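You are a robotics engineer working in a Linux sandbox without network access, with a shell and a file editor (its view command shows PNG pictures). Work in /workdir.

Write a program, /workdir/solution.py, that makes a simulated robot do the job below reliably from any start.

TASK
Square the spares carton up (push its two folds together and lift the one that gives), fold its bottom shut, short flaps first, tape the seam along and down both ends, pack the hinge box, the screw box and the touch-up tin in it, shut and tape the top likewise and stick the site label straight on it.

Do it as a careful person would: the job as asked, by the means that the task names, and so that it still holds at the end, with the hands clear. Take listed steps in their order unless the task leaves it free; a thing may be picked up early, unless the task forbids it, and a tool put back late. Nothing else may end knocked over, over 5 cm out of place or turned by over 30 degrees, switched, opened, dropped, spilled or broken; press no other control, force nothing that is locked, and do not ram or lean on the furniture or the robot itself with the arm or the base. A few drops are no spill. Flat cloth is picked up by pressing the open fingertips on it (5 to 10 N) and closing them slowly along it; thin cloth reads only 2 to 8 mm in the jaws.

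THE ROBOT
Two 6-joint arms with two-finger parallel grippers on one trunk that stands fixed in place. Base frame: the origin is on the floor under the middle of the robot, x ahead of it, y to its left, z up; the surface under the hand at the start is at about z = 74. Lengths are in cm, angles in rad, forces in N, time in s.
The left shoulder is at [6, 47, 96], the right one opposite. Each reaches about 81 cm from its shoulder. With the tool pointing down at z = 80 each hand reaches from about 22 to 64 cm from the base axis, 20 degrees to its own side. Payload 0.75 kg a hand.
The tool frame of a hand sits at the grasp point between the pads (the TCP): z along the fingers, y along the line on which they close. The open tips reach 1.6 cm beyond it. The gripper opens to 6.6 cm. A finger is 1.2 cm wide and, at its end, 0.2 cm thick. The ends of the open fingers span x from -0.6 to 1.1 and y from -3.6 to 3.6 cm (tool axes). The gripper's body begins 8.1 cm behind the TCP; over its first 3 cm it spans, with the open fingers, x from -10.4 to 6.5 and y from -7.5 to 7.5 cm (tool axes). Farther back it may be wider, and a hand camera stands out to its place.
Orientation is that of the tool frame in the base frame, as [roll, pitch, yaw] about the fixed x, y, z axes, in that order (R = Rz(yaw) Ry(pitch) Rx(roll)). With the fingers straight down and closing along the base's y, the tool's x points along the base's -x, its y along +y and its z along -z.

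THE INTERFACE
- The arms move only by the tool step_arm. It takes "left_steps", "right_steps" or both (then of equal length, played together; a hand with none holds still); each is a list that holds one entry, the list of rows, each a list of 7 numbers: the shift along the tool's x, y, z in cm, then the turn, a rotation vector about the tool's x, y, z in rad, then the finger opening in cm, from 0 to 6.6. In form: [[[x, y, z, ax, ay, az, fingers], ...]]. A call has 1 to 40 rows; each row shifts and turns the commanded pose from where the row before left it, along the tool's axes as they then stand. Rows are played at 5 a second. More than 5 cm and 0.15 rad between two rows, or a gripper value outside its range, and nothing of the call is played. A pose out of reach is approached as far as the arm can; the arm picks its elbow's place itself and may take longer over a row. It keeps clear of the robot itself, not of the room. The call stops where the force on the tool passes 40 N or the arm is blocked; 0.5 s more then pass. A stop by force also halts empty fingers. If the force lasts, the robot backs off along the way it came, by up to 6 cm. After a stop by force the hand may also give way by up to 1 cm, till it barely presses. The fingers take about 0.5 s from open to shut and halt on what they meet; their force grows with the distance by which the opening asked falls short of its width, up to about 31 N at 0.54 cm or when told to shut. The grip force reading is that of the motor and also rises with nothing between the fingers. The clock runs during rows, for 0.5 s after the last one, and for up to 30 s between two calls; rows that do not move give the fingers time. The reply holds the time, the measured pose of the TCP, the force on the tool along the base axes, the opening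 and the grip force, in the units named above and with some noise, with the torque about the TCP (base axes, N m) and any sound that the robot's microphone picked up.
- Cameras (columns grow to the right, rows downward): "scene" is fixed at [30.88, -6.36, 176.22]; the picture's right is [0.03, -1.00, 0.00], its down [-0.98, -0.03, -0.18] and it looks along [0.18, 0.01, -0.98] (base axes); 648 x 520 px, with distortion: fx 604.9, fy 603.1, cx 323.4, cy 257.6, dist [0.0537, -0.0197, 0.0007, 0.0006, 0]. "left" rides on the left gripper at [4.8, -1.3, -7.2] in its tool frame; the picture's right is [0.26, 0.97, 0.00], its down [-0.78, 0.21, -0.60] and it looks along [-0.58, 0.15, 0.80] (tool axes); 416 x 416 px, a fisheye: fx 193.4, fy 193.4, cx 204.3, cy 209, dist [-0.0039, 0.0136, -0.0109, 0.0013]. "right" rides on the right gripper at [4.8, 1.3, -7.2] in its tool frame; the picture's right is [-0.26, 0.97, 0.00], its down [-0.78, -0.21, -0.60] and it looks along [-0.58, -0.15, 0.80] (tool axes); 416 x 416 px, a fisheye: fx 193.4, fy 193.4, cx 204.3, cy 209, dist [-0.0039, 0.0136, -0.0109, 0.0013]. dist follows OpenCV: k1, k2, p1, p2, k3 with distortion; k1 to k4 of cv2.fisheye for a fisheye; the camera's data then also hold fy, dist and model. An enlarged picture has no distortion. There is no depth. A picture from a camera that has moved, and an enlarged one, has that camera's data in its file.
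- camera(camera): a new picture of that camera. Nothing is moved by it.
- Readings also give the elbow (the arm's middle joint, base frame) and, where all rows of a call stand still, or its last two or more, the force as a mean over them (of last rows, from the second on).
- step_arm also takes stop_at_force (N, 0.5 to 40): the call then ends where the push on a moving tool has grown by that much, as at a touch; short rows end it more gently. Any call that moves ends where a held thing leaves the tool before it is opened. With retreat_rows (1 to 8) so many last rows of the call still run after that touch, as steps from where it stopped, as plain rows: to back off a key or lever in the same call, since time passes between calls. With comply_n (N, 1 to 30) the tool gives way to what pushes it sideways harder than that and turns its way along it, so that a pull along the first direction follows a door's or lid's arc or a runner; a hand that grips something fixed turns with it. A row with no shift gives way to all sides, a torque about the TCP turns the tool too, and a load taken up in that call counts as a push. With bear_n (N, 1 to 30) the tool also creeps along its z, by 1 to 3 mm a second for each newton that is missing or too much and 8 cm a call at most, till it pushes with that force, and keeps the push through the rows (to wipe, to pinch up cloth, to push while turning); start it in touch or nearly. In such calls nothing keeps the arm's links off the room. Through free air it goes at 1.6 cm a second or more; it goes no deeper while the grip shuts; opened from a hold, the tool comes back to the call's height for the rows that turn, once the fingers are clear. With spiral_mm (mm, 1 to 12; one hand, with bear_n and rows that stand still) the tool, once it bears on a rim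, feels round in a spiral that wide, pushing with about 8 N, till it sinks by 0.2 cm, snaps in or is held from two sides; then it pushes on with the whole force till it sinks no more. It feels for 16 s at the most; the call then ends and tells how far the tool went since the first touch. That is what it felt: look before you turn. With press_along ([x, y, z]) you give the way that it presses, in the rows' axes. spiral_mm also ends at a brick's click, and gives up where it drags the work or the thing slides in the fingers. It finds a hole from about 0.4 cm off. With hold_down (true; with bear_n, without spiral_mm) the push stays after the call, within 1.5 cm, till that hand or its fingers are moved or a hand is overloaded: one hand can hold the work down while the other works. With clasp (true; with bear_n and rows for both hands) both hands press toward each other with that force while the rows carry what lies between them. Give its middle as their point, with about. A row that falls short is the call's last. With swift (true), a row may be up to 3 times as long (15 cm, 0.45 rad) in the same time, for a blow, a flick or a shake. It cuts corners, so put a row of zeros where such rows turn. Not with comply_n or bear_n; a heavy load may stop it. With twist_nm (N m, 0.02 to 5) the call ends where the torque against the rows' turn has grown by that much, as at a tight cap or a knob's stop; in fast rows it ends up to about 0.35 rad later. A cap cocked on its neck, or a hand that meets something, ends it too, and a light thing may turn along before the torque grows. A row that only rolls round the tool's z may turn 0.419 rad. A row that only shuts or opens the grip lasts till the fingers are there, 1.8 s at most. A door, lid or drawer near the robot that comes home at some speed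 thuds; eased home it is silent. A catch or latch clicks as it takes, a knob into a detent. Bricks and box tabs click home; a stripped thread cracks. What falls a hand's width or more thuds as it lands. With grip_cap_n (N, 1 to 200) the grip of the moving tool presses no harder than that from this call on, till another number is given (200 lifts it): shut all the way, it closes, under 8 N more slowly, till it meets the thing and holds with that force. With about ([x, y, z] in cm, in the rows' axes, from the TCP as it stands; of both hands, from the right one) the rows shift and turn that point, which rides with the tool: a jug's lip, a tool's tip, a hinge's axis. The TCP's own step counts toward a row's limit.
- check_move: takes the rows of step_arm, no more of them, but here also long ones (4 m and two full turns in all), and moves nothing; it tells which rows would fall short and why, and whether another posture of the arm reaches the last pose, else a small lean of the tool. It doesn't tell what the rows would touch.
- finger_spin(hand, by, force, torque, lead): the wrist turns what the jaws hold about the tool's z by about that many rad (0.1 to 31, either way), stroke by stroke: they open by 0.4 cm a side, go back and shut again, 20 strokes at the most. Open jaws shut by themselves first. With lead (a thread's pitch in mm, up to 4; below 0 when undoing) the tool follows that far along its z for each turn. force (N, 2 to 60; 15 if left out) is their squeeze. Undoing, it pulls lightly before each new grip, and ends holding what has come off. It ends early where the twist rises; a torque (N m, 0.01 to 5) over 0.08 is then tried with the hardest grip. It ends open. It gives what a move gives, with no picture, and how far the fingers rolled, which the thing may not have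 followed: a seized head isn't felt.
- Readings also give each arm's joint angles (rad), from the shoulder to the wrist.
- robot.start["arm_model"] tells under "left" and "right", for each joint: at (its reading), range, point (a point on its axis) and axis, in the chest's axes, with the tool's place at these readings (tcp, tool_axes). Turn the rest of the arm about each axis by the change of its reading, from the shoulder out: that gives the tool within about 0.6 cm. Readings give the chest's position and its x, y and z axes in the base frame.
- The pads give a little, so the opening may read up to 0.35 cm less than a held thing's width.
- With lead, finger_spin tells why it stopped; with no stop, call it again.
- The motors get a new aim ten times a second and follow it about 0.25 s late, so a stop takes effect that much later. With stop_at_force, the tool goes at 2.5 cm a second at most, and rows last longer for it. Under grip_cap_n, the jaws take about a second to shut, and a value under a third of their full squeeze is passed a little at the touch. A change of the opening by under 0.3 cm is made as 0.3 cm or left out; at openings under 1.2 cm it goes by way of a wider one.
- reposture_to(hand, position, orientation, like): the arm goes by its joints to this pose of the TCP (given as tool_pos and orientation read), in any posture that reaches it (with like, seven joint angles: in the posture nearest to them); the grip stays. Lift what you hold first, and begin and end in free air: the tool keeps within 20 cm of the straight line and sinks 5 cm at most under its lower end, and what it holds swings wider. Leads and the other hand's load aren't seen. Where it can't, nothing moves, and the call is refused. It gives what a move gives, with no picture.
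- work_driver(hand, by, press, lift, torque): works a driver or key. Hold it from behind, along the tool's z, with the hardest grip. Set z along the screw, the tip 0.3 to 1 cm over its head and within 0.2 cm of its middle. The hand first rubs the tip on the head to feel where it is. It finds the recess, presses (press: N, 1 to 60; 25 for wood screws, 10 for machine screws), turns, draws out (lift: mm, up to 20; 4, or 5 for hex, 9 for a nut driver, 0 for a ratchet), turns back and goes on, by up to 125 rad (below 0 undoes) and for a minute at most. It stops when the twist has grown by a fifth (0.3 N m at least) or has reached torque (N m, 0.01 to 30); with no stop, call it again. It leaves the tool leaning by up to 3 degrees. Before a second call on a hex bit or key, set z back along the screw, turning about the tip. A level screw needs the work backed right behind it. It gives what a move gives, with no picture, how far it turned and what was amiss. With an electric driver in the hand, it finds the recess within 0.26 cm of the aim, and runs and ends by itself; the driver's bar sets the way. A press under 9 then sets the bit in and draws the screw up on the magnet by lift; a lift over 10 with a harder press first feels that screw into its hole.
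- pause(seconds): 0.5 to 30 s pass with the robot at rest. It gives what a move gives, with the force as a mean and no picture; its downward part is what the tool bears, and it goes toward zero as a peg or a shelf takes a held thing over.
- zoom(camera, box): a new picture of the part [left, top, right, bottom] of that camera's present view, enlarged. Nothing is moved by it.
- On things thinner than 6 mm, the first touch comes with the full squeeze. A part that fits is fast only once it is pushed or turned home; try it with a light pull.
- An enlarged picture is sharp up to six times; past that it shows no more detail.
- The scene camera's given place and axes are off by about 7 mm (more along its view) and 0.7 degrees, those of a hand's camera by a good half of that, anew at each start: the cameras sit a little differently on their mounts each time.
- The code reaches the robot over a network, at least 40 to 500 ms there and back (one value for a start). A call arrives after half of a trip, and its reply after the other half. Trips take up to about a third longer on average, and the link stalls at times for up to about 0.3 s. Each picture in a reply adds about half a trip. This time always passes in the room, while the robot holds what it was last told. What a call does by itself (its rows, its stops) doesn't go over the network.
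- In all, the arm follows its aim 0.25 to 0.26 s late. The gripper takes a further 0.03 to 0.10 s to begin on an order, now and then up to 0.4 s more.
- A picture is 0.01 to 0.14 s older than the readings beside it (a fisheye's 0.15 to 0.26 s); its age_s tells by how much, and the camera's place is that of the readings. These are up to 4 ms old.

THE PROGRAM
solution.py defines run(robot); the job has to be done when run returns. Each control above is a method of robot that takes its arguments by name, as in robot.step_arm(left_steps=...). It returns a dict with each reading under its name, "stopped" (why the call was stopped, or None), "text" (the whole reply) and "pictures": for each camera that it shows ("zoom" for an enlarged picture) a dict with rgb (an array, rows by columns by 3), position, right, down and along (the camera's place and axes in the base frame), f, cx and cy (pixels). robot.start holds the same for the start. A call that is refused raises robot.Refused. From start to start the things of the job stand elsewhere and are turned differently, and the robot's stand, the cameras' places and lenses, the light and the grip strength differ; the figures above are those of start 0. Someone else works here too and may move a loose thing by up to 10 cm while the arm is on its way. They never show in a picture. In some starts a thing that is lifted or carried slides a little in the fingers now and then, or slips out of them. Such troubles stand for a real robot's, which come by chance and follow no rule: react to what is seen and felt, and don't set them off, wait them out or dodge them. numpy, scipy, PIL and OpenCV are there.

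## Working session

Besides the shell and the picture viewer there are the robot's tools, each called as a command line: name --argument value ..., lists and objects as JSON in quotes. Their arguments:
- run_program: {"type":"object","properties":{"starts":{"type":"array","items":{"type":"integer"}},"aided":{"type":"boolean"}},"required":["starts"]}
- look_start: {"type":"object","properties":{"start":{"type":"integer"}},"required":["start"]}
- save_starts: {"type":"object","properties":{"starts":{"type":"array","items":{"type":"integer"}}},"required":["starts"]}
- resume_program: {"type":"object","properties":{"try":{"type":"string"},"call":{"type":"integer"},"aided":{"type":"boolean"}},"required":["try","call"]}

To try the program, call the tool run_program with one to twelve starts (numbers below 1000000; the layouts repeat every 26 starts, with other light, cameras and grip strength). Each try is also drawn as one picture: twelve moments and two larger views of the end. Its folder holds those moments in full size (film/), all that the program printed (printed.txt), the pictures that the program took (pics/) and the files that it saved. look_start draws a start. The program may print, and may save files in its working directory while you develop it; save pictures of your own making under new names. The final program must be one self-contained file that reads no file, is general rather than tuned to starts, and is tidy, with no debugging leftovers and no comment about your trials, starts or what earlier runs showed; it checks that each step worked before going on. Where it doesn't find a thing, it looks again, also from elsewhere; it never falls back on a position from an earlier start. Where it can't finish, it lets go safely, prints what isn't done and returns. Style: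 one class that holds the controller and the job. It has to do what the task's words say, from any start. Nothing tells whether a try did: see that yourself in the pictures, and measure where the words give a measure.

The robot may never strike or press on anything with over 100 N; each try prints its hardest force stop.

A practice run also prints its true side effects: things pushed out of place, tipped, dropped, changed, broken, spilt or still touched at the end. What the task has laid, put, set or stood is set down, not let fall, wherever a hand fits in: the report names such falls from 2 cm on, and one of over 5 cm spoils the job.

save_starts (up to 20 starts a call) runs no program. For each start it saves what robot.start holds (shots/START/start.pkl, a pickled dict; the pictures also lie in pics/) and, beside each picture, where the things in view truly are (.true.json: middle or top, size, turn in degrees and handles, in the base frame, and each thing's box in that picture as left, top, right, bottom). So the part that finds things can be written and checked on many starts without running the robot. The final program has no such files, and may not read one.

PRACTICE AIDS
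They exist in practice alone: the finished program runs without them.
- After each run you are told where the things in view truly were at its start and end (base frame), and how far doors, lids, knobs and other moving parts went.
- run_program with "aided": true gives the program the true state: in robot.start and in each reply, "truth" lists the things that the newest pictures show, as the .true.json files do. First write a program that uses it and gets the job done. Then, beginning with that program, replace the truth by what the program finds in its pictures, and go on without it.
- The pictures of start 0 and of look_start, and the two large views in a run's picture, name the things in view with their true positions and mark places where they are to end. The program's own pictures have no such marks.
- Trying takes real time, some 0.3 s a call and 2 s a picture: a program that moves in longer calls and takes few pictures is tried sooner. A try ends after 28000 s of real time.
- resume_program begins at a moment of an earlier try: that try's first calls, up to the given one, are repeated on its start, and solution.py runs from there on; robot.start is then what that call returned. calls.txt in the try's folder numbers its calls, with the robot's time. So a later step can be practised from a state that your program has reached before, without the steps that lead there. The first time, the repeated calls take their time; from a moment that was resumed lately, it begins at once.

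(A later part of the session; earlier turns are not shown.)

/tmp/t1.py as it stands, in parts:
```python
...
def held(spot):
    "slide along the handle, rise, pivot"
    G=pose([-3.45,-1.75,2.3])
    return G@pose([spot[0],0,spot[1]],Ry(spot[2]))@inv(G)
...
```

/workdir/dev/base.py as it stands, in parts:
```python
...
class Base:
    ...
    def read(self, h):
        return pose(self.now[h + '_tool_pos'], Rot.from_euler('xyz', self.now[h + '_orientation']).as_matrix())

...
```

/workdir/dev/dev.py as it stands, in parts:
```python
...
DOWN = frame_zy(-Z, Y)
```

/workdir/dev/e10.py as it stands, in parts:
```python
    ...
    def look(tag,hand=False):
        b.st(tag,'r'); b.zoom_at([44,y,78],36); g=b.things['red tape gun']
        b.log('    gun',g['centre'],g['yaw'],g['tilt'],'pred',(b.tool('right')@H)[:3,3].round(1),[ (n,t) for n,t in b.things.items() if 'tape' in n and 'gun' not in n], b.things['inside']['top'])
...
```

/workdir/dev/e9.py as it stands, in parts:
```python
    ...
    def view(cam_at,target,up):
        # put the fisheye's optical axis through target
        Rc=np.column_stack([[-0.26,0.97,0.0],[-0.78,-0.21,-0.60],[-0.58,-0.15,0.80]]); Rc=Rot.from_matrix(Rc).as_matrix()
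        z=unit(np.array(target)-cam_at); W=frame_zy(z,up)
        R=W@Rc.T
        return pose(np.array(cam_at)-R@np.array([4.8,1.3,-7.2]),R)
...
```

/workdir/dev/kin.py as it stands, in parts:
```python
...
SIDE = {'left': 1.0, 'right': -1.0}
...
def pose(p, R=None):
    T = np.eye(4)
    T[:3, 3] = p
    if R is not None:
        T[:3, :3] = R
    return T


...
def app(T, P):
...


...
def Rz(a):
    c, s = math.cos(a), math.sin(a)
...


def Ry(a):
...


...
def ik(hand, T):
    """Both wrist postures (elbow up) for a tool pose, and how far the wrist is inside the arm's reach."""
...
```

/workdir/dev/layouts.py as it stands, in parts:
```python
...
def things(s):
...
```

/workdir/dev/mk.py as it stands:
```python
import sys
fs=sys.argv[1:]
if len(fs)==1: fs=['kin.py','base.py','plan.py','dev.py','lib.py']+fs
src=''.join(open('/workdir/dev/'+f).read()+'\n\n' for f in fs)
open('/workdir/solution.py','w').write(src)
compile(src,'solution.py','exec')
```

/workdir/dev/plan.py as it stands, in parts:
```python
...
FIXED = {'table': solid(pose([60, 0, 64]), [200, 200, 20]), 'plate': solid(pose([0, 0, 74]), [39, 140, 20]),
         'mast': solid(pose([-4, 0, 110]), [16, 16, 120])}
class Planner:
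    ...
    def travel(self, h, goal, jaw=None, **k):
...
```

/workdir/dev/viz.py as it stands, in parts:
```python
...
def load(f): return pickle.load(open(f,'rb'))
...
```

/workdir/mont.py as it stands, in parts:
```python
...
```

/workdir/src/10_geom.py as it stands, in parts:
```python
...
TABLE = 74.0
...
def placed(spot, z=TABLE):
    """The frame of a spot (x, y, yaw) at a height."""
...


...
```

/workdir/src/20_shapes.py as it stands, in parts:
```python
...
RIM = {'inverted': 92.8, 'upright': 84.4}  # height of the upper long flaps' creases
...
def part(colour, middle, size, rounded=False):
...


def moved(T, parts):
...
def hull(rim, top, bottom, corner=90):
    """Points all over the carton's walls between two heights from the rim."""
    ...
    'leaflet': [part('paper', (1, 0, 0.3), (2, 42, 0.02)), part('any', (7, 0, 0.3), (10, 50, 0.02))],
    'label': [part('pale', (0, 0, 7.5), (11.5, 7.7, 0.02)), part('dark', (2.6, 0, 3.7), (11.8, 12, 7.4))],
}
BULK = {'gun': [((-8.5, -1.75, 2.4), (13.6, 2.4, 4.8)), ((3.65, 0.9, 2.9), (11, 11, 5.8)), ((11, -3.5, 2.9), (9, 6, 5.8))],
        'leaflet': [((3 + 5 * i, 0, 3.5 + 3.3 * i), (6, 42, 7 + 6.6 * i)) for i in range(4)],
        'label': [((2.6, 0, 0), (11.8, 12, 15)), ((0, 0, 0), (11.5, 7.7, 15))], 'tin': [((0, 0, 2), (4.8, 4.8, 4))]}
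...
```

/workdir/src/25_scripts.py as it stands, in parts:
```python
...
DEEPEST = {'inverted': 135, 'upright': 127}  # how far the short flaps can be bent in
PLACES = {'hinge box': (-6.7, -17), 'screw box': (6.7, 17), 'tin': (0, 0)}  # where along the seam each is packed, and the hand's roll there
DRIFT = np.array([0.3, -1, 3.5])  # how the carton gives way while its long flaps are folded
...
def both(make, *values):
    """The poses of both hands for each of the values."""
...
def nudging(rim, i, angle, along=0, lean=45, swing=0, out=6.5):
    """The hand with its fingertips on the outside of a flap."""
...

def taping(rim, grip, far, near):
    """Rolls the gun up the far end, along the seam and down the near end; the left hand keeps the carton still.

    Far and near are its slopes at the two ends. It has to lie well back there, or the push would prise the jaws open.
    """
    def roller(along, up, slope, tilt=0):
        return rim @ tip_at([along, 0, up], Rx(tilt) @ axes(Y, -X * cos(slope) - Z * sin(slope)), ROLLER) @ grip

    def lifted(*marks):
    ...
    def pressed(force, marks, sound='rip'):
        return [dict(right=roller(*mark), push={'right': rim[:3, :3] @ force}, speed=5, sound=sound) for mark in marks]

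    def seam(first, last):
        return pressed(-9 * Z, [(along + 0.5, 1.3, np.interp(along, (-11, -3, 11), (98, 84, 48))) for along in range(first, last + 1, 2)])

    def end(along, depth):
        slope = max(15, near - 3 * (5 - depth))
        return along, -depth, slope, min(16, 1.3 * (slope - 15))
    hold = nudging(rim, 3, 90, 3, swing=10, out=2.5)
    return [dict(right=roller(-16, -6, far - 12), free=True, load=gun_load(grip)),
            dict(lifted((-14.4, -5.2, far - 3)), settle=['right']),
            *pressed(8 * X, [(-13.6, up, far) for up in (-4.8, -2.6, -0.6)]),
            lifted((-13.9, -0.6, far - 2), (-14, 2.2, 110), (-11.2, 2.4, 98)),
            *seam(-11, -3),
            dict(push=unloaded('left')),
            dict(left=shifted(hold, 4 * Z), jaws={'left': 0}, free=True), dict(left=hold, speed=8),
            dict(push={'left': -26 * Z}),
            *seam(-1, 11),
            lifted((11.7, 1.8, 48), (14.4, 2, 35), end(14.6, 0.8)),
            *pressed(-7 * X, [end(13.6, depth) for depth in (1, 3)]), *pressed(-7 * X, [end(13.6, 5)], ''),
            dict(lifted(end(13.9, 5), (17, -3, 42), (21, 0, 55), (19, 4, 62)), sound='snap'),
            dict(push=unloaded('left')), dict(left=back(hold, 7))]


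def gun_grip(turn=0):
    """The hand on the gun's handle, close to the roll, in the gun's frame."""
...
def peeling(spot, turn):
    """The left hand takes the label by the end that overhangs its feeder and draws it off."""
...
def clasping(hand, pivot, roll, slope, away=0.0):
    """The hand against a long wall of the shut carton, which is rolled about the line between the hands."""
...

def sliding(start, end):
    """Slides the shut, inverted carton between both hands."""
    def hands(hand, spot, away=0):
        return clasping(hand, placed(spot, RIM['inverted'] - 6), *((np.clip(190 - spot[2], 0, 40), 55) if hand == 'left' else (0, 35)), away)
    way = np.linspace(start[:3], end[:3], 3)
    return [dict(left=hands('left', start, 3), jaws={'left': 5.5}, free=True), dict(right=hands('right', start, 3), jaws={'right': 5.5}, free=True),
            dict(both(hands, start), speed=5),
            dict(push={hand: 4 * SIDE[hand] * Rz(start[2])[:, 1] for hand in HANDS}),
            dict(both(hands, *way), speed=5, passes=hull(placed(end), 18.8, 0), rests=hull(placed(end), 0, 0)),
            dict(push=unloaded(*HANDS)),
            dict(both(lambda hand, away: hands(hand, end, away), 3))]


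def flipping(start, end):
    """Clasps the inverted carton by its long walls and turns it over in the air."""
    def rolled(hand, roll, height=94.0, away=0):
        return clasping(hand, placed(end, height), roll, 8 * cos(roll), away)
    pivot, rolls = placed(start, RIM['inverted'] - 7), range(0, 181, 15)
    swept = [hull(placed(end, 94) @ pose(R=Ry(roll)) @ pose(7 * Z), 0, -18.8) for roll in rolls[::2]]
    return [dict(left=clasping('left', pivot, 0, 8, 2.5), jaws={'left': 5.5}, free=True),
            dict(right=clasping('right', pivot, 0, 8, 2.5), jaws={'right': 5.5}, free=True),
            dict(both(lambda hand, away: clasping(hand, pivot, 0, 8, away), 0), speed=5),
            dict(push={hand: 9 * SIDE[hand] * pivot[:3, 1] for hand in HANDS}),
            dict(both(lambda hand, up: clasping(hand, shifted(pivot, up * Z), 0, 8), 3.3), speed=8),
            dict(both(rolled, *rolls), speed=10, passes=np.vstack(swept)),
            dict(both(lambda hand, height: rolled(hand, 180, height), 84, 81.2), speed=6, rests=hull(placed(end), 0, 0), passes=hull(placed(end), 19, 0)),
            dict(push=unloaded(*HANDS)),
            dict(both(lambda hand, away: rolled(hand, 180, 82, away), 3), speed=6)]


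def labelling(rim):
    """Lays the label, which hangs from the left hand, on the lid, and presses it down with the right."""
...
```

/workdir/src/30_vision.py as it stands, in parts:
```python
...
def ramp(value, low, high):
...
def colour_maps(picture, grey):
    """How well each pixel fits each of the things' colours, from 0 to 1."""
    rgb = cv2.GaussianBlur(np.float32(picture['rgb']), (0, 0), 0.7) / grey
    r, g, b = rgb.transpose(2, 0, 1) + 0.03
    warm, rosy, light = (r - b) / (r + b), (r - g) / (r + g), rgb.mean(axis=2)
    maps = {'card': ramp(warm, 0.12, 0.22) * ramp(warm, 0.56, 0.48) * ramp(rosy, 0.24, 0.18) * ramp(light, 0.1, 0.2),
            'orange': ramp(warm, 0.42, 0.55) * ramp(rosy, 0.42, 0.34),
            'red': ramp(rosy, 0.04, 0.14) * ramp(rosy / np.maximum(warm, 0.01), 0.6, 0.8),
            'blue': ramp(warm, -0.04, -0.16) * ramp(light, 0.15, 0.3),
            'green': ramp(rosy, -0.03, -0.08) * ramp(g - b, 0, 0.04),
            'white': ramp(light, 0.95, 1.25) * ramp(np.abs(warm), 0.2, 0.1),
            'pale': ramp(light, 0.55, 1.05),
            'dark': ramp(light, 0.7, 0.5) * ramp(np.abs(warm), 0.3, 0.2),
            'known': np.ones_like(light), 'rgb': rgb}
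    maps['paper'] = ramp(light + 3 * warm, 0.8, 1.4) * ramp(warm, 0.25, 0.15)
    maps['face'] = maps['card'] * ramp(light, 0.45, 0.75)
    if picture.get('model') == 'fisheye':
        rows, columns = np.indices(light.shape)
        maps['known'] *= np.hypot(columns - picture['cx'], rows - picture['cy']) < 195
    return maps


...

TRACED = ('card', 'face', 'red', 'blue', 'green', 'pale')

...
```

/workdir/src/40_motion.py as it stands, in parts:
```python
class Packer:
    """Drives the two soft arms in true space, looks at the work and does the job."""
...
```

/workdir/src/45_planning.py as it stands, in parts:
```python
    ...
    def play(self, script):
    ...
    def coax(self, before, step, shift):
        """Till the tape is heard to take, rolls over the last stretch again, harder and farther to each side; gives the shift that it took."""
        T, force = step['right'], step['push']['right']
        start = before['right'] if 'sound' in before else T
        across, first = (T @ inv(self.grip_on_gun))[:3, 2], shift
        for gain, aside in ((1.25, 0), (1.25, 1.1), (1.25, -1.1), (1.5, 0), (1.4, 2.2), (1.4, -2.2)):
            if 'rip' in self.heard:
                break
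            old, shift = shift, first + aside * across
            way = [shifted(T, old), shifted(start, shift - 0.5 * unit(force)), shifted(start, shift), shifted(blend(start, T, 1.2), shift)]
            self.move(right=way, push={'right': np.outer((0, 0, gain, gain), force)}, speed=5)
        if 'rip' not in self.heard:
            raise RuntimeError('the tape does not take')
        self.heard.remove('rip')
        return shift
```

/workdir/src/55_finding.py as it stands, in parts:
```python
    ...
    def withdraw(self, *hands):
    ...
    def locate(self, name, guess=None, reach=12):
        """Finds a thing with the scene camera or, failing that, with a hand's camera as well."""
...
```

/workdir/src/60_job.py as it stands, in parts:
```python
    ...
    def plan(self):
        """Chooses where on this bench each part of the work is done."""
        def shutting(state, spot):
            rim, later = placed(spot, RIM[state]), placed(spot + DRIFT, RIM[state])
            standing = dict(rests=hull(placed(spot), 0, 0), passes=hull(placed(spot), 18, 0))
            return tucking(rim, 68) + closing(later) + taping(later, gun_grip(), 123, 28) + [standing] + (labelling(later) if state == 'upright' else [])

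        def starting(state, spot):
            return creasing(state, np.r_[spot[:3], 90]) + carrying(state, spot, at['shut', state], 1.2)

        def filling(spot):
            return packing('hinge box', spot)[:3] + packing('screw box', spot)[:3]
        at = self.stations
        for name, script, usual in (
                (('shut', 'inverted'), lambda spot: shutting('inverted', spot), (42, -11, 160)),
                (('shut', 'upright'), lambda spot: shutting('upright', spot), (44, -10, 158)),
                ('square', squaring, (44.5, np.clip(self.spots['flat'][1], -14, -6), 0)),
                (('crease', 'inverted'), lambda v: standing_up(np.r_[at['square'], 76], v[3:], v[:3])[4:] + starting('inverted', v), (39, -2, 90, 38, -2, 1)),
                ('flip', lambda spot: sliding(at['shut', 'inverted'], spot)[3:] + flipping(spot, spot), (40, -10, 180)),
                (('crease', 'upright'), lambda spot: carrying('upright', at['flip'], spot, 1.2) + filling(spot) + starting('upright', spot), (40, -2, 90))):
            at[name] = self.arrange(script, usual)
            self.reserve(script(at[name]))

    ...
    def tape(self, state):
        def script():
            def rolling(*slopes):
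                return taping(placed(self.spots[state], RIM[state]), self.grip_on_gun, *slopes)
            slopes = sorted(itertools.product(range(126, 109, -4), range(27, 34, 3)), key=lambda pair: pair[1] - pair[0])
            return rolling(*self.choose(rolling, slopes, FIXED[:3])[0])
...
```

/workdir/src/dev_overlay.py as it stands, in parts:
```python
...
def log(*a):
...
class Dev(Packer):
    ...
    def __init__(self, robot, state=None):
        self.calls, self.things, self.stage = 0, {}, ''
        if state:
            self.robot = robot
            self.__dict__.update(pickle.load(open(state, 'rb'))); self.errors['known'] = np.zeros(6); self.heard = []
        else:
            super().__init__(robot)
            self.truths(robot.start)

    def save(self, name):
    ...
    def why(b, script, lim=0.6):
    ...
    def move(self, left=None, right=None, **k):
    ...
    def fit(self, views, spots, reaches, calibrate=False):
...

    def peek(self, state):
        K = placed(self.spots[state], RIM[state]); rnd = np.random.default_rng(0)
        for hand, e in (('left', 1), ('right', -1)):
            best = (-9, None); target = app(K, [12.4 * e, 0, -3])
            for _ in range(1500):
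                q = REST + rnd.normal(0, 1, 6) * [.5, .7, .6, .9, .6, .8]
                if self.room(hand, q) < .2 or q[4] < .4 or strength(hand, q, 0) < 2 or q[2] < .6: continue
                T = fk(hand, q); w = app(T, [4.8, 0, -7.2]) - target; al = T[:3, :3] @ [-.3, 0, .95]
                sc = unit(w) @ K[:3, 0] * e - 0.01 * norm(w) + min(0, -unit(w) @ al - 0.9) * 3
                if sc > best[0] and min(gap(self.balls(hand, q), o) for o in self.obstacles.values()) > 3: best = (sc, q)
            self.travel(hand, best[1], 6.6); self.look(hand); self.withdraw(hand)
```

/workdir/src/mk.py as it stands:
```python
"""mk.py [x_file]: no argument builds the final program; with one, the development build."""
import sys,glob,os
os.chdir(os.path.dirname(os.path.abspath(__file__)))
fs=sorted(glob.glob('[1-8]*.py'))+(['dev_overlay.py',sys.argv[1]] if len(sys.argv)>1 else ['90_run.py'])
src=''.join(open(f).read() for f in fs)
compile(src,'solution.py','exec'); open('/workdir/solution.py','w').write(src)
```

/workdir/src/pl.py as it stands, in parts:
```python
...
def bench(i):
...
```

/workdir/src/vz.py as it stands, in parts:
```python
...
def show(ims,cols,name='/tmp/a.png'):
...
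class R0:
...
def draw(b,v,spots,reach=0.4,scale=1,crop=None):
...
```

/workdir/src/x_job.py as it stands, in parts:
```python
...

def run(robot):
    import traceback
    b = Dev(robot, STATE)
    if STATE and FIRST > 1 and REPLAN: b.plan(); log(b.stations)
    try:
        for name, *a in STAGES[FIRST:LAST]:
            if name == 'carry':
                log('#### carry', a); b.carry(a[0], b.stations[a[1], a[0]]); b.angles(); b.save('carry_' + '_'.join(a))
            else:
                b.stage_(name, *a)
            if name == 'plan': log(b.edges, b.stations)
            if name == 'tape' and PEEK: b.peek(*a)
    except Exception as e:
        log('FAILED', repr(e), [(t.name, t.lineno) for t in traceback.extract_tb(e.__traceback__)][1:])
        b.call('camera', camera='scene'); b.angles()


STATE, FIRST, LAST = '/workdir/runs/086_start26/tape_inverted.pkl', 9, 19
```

```bash
cd /workdir/src; python3 - <<'E'
s=open('25_scripts.py').read()
old=s[s.index("def sliding("):s.index("def flipping(")]
new='''def sliding(start, end):
    """Turns the shut, inverted carton on the table between both hands."""
    def hands(hand, spot, away=0):
        pivot = placed(spot, RIM['inverted'] - 6) @ pose(4 * SIDE[hand] * X)
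        return clasping(hand, pivot, *((np.clip(180 - spot[2], 0, 25), 55) if hand == 'left' else (0, 35)), away)
    way = np.linspace(start[:3], end[:3], 3)
    return [dict(left=hands('left', start, 3), jaws={'left': 5.5}, free=True), dict(right=hands('right', start, 3), jaws={'right': 5.5}, free=True),
            dict(both(hands, *way), speed=5, passes=hull(placed(end), 18.8, 0), rests=hull(placed(end), 0, 0)),
            dict(both(lambda hand, away: hands(hand, end, away), 3))]


'''
s=s.replace(old,new)
s=s.replace("def taping(rim, grip, far, near):","def taping(state, spot, grip, far, near):")
s=s.replace("slope = max(15, near - 3 * (5 - depth))","slope = max(15, near - 3 * (TAILS[state] - depth))")
s=s.replace("    hold = nudging(rim, 3, 90, 3, swing=10, out=2.5)\n","    rim = placed(spot, RIM[state])\n    hold = nudging(rim, 3, 90, 3, swing=10, out=2.5)\n")
s=s.replace("roller(-16, -6, far - 12)","roller(-16, -5, far - 12)").replace("lifted((-14.4, -5.2, far - 3))","lifted((-14.4, -TAILS[state] - 0.4, far - 3))")
s=s.replace("for up in (-4.8, -2.6, -0.6)]","for up in (-TAILS[state] - 0.2, -2, -0.3)]").replace("lifted((-13.9, -0.6, far - 2)","lifted((-13.9, -0.3, far - 2)")
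s=s.replace("[end(13.6, depth) for depth in (1, 3)]), *pressed(-7 * X, [end(13.6, 5)], ''),","[end(13.6, depth) for depth in (0.6, 2.2)]), *pressed(-7 * X, [end(13.6, TAILS[state])], ''),")
s=s.replace("end(14.6, 0.8))","end(14.6, 0.6))").replace("lifted(end(13.9, 5), (17, -3, 42)","lifted(end(13.9, TAILS[state]), (17, -2, 42)")
s=s.replace("PLACES =","TAILS = {'inverted': 4.3, 'upright': 3.6}  # how far down the ends the tape gun's roller goes\nPLACES =",1)
s=s.replace("(along + 0.5, 1.3, np.interp","(along + 0.5, np.interp(along, (1, 11), (1.35, 0.9)), np.interp")
s=s.replace("""        return pressed(-9 * Z, [(along + 0.5, np.interp(along, (1, 11), (1.35, 0.9)), np.interp(along, (-11, -3, 11), (98, 84, 48))) for along in range(first, last + 1, 2)])""",
"""        return pressed(-8.5 * Z, [[np.interp(cell, (-11, -3, 11), marks) for marks in ((-11.1, -2.6, 11.7), (1.35, 1.35, 0.95), (98, 84, 48))]
                                  for cell in range(first, last + 1, 2)])""")
s=s.replace("lifted((11.7, 1.8, 48)","lifted((11.9, 1.8, 48)")
open('25_scripts.py','w').write(s)
s=open('45_planning.py').read()
s=s.replace("        self.heard.remove('rip')\n","        self.heard = []\n")
open('45_planning.py','w').write(s)
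s=open('60_job.py').read()
s=s.replace("taping(later, gun_grip(), 123, 28)","taping(state, spot + DRIFT, gun_grip(), 123, 24)")
s=s.replace("taping(placed(self.spots[state], RIM[state]), self.grip_on_gun, *slopes)","taping(state, self.spots[state], self.grip_on_gun, *slopes)").replace("range(27, 34, 3))","range(15, 31, 3))")
s=s.replace("sliding(at['shut', 'inverted'], spot)[3:]","sliding(at['shut', 'inverted'], spot)")
open('60_job.py','w').write(s)
s=open('dev_overlay.py').read()
s=s[:s.index("    def peek(")]+'''    def peek(self, state):
        K = placed(self.spots[state], RIM[state])
        for hand, T in (('left', pose(app(K, [23, -3, 6]), Rz(-35) @ DOWN)), ('right', pose(app(K, [-23, 3, 5]), Ry(-35) @ Rz(150) @ DOWN))):
            try: self.travel(hand, T, 6.6); self.look(hand); self.withdraw(hand)
            except RuntimeError as e: log('peek', e)
'''
open('dev_overlay.py','w').write(s)
open('x_label.py','w').write('''

def run(robot):
    b = Dev(robot, '/workdir/runs/088_start26/tape_upright.pkl'); b.save('tape_upright')
    b.peek('upright')
    b.locate('label')
    s = peeling(b.spots['label'], 0)
    b.play(s[:1]); b.look('left'); b.play(s[1:2]); b.look('left'); b.play(s[2:3]); b.look('left'); b.look('scene')
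    for T in s[3]['left']:
        b.move(left=T, speed=6); b.look('scene'); log(b.things['site label'])
    b.save('peeled')
    s = labelling(placed(b.spots['upright'], RIM['upright']))
    for st in s[:2]:
        b.play([st]); b.look('scene'); b.look('left'); log(b.things['site label']); b.save('held')
    for T in s[2]['left']:
        b.move(left=T, speed=3); b.look('scene'); log(b.things['site label'])
''')
E
python3 mk.py x_label.py; cat > /tmp/t3.py <<'E'
exec(open('/workdir/src/pl.py').read())
b=bench(0)
for st in RIM:
  K=placed([43.3,-11.3,145.4],RIM[st])
  for hand, T in (('left', pose(app(K, [23, -3, 6]), Rz(-35) @ DOWN)), ('right', pose(app(K, [-23, 3, 5]), Ry(-35) @ Rz(150) @ DOWN))): print(ik(hand,T))
for sp in ([43.4,-11,149],[46,-13,146]): print(why(b,sliding(sp,[41,-10,180]),FIXED,4))
E
python3 /tmp/t3.py
```

```text
(array([ 1.13,  0.41,  1.25, -0.  ,  1.49,  0.52]), 8.130591007763599)
(array([ 0.44,  0.44,  1.34, -0.34,  0.82, -2.02]), 9.684487852738776)
(array([ 1.13,  0.47,  1.43, -0.  ,  1.24,  0.52]), 11.198608120293535)
(array([ 0.44,  0.54,  1.48, -0.44,  0.61, -1.88]), 12.046657716079551)
rest2=2.1
rest2=2.1
```

resume_program --try "088_start26" --call 401 --aided true

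```text
start 26: the program ran to its end; ended at 1014 s after 36 calls; force stops 0; side effects: site label is still touched; picture: runs/089_start26/film.png
truly, at the start (base frame, cm): spares carton middle [50.0, -11.5, 74.2], turned -90.0 degrees; hinge box middle [45.9, 22.0, 75.8], turned -91.0 degrees; spares carton inside top [45.5, -11.5, 82.8], turned -90.0 degrees; screw box middle [46.3, 9.3, 75.9], turned -115.0 degrees; touch-up tin middle [33.6, 8.6, 76.0], turned -113.0 degrees; site label middle [60.5, 13.0, 81.5], turned -90.0 degrees; spares carton back bottom flap middle [40.6, -28.5, 75.2], turned to 0.0 degrees (shut 90.0, open 0.0); spares carton back wall middle [50.0, -28.5, 75.2], turned to 178.0 degrees (shut 90.0, open 0.0); spares carton front bottom flap middle [40.6, -11.5, 74.2], turned to 0.0 degrees (shut 90.0, open 0.0); spares carton left bottom flap middle [41.0, -8.0, 74.9], turned to 0.0 degrees (shut 90.0, open 0.0); spares carton left wall middle [50.0, -8.0, 74.9], turned to 2.0 degrees (shut 90.0, open 0.0); spares carton back top flap middle [59.4, -28.5, 75.2], turned to 0.0 degrees (shut 90.0, open 0.0); spares carton front top flap middle [59.4, -11.5, 74.2], turned to 0.0 degrees (shut 90.0, open 0.0); spares carton left top flap middle [59.0, -8.0, 74.9], turned to 0.0 degrees (shut 90.0, open 0.0); label feeder middle [63.1, 13.0, 77.7], turned -90.0 degrees; red tape gun middle [50.9, -53.3, 76.9], turned 5.0 degrees
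truly, at the end (base frame, cm): spares carton middle [38.0, -18.6, 79.2], turned 145.0 degrees; site label middle [45.6, -8.6, 85.2], turned -125.0 degrees; spares carton right top flap middle [36.6, -7.1, 83.9], turned to 90.0 degrees (shut 90.0, open 0.0); spares carton back top flap middle [45.8, -8.1, 84.3], turned to 90.3 degrees (shut 90.0, open 0.0); spares carton back wall middle [48.2, -4.5, 79.2], turned to 89.0 degrees (shut 90.0, open 0.0); spares carton front top flap middle [40.5, -15.0, 84.3], turned to 90.2 degrees (shut 90.0, open 0.0); spares carton right wall middle [33.2, -4.6, 79.2], turned to 91.0 degrees (shut 90.0, open 0.0); spares carton left top flap middle [49.6, -16.0, 83.9], turned to 90.0 degrees (shut 90.0, open 0.0); spares carton left wall middle [53.1, -18.5, 79.2], turned to 91.0 degrees (shut 90.0, open 0.0); label feeder middle [63.1, 13.0, 77.7], turned -90.0 degrees; red tape gun middle [51.0, -52.4, 76.9], turned -1.0 degrees
truly, parts that move: spares carton back bottom flap turns from 90 (shut) to 0 (open) degrees: 0 at the start, 0 to 90.3 on the way, 90 at the end; spares carton back wall turns from 90 (shut) to 0 (open) degrees: 178 at the start, 88.7 to 178 on the way, 89 at the end; spares carton front bottom flap turns from 90 (shut) to 0 (open) degrees: 0 at the start, 0 to 90.2 on the way, 90 at the end; spares carton left bottom flap turns from 90 (shut) to 0 (open) degrees: 0 at the start, 0 to 90 on the way, 89.7 at the end; spares carton left wall turns from 90 (shut) to 0 (open) degrees: 2 at the start, 2 to 91.3 on the way, 91 at the end; spares carton back top flap turns from 90 (shut) to 0 (open) degrees: 0 at the start, -0.6 to 90.3 on the way, 90.3 at the end; spares carton front top flap turns from 90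 (shut) to 0 (open) degrees: 0 at the start, -2.2 to 90.3 on the way, 90.2 at the end; spares carton left top flap turns from 90 (shut) to 0 (open) degrees: 0 at the start, 0 to 129.7 on the way, 90 at the end
```

```bash
cd /workdir; d=$(ls -dt runs/* | head -1); sed "s/'name': 'site label', //; s/'box.*//; s/  */ /g" $d/log.txt | cut -c1-150; cat $d/printed.txt | tail -5; python3 mont.py /tmp/a.png 4 0.75 $(ls $d/pics/*t.png)
```

```text
== tape_upright call 401 t 968
[402] peek:1892 L p[26.3 4.1 90.3] e[ 0.2 -0.1 -0.1] F[-2. 5. 2.] w6.58
[404] peek:1892 L p[ 31.3 42.4 110.4] e[ 0. 0.1 -0.3] F[ 4. -1. 1.] w6.58
[405] peek:1892 R p[ 61. -27. 89.7] e[ 0.4 -0.2 0.3] F[-7. -4. 0.] w6.59
[407] peek:1892 R p[ 30.8 -42.2 111.3] e[-0.2 0.1 -0.3] F[4. 0. 4.] w6.59
 find label share [0.94] [60.5 13.6 0.5] true [60.5 13. 0. ]
[409] L p[48.8 13.6 84.7] e[0.6 0.1 0.3] F[-3. 3. 2.] w2.98
 tight l0label#5=-1.1
[411] L p[54.9 13.9 81.7] e[ 0.1 0.4 -0.3] F[-4. 4. 3.] w2.98
[413] L p[55.2 13.8 82.6] e[0.4 0.3 0.6] F[-8. 4. 10.] w0.02
[416] L p[52.7 13.7 82.3] e[-0.1 0.2 -0. ] F[ 4. -5. -4.] w0.02
{'centre': [57.8, 12.8, 82.6], 'size': [7.6, 11.4, 0.0], 'yaw': -90.0, 'tilt': 27, 'foot_top_z': [80.9, 84.3], 'call': 417}
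[418] L p[49.7 13.7 82.9] e[-0.1 0.2 0.1] F[ 4. -4. -5.] w0.02
{'centre': [55.2, 12.8, 82.3], 'size': [7.6, 11.4, 0.0], 'yaw': -90.0, 'tilt': 3, 'foot_top_z': [81.4, 83.1], 'call': 419}
[420] L p[45.8 13.6 84. ] e[0. 0.2 0. ] F[ 3. -4. -5.] w0.02
{'centre': [50.2, 12.8, 80.7], 'size': [7.6, 11.4, 0.0], 'yaw': -90.0, 'tilt': 43, 'foot_top_z': [77.3, 84.1], 'call': 421}
[422] L p[42.7 13.6 87. ] e[-0.1 0.2 0. ] F[ 3. -4. -4.] w0.02
{'centre': [47.5, 12.8, 84.2], 'size': [7.6, 11.4, 0.0], 'yaw': -90.0, 'tilt': 35, 'foot_top_z': [81.2, 87.1], 'call': 423}
[424] L p[42.7 13.7 95.9] e[-0.2 0.3 -0.1] F[ 1. -1. -4.] w0.02
{'centre': [47.4, 12.8, 93.0], 'size': [7.6, 11.4, 0.0], 'yaw': -90.0, 'tilt': 35, 'foot_top_z': [90.0, 96.0], 'call': 425}
== peeled call 425 t 1005
[426] L p[42.5 -5.5 94.8] e[-0. 0.2 -0.6] F[-3. 6. 2.] w0.02
{'centre': [46.0, -8.9, 91.9], 'size': [7.6, 11.4, 0.0], 'yaw': -125.0, 'tilt': 35, 'foot_top_z': [88.9, 94.9], 'call': 428}
== held call 428 t 1008
[429] L p[42.4 -5.7 91.6] e[-0.2 -0.1 0.2] F[ 0. -2. 3.] w0.02
{'centre': [45.8, -9.2, 88.7], 'size': [7.6, 11.4, 0.0], 'yaw': -126.0, 'tilt': 35, 'foot_top_z': [85.7, 91.6], 'call': 431}
== held call 431 t 1009
[432] L p[42.4 -5.6 89.9] e[-0.1 0. 0. ] F[0. 1. 2.] w0.02
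{'centre': [46.1, -9.2, 87.2], 'size': [7.6, 11.4, 0.0], 'yaw': -126.0, 'tilt': 32, 'foot_top_z': [84.4, 89.9], 'call': 433}
[434] L p[41.8 -5. 88.1] e[0.1 0.1 0.2] F[ 0. -1. 2.] w0.02
{'centre': [45.7, -8.8, 86.3], 'size': [7.6, 11.4, 0.0], 'yaw': -125.0, 'tilt': 20, 'foot_top_z': [84.4, 88.1], 'call': 435}
[436] L p[41.5 -4.7 85.9] e[0.2 0. 0.3] F[ 3. -3. 2.] w0.02
{'centre': [45.6, -8.6, 85.2], 'size': [7.6, 11.4, 0.0], 'yaw': -125.0, 'tilt': 1, 'foot_top_z': [84.4, 85.9], 'call': 437}
```

View /tmp/a.png

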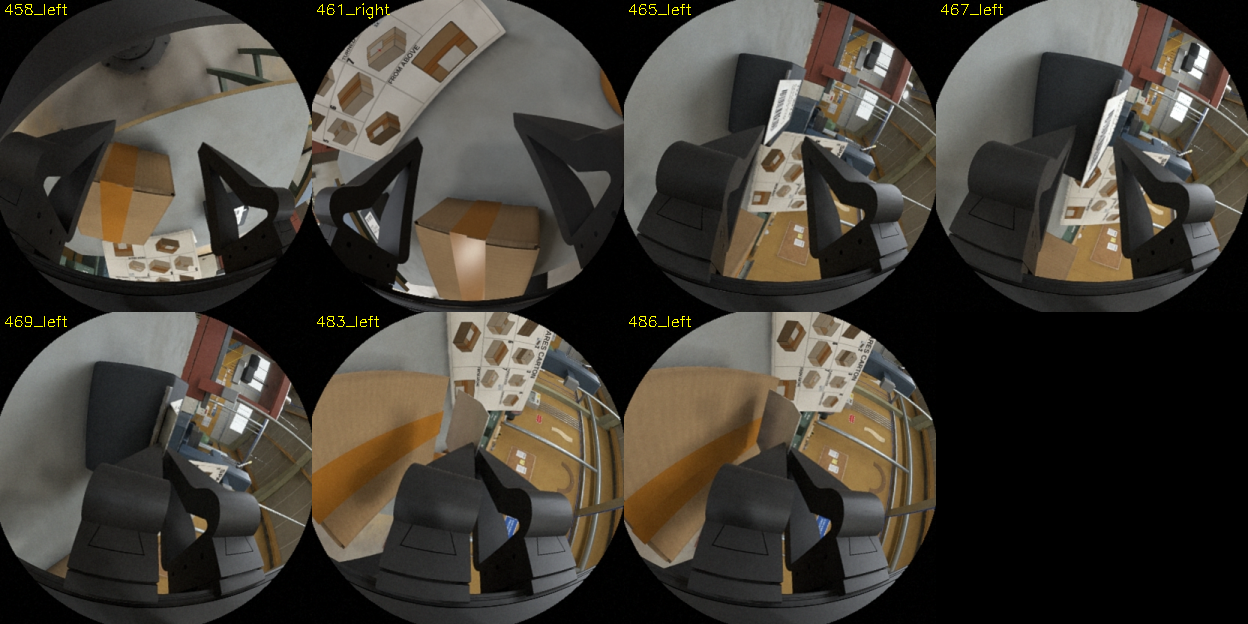

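```bash
cd /workdir/src; python3 - <<'E'
s=open('30_vision.py').read()
s=s.replace("            'pale': ramp(light, 0.55, 1.05),\n","            'pale': ramp(light, 0.55, 1.05),\n            'plain': ramp(light, 0.45, 0.7) * ramp(warm, 0.26, 0.12),\n")
s=s.replace("'green', 'pale')","'green', 'pale', 'plain')")
open('30_vision.py','w').write(s)
s=open('20_shapes.py').read()
s=s.replace("""part('dark', (2.6, 0, 3.7), (11.8, 12, 7.4))],
""","""part('dark', (2.6, 0, 3.7), (11.8, 12, 7.4))],
    'hanging label': moved(pose((RIM['upright'] - TABLE + 7.8) * Z, Ry(35)), [part('plain', (5.7, 0, 0), (11.4, 7.6, 0.02))]),
    'stuck label': [part('plain', (5.7, 0, RIM['upright'] - TABLE), (11.4, 7.6, 0.02))],
""")
open('20_shapes.py','w').write(s)
E
cat > /tmp/t5.py <<'E'
exec(open('/workdir/src/vz.py').read())
st=pickle.load(open('/workdir/runs/089_start26/held.pkl','rb')); ims=[]
K=placed(st['spots']['upright']); want=np.r_[app(K,[3.6,-4.2,0])[:2],st['spots']['upright'][2]-180]
for f,name in (('089_start26/dump/0430_scene','hanging label'),('089_start26/dump/0427_scene','hanging label'),('089_start26/dump/0437_scene','stuck label')):
    d=pickle.load(open(f'/workdir/runs/{f}.pkl','rb')); b=Packer(R0(d['now'])); b.errors=st['errors']; b.grey=st['grey']; v=b.view('scene',d['pic'])
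    for turn in (0,-13,13):
        sp,sh=b.fit([v],{name:want+[0,0,turn]},(2,1.2,.7,.4,.3)); print(want,sp,sh)
    ims.append(draw(b,v,sp,0.4,3)[600:1050,850:1350])
show(ims,3)
E
python3 /tmp/t5.py
```

```text
[ 42.77  -5.81 -34.58] {'hanging label': array([ 42.36,  -6.26, -35.38])} {'hanging label': np.float64(0.8409090909090909)}
[ 42.77  -5.81 -34.58] {'hanging label': array([ 42.37,  -6.26, -35.52])} {'hanging label': np.float64(0.8409090909090909)}
[ 42.77  -5.81 -34.58] {'hanging label': array([ 42.35,  -6.27, -35.24])} {'hanging label': np.float64(0.8222222222222222)}
[ 42.77  -5.81 -34.58] {'hanging label': array([ 43.8 ,  -6.99, -34.26])} {'hanging label': np.float64(0.5217391304347826)}
[ 42.77  -5.81 -34.58] {'hanging label': array([ 43.82,  -6.95, -35.34])} {'hanging label': np.float64(0.5652173913043478)}
[ 42.77  -5.81 -34.58] {'hanging label': array([ 43.78,  -7.  , -34.03])} {'hanging label': np.float64(0.5333333333333333)}
[ 42.77  -5.81 -34.58] {'stuck label': array([ 41.04,  -5.  , -34.41])} {'stuck label': np.float64(0.8604651162790697)}
[ 42.77  -5.81 -34.58] {'stuck label': array([ 41.05,  -4.98, -34.55])} {'stuck label': np.float64(0.8604651162790697)}
[ 42.77  -5.81 -34.58] {'stuck label': array([ 41.03,  -5.01, -34.27])} {'stuck label': np.float64(0.8604651162790697)}
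```

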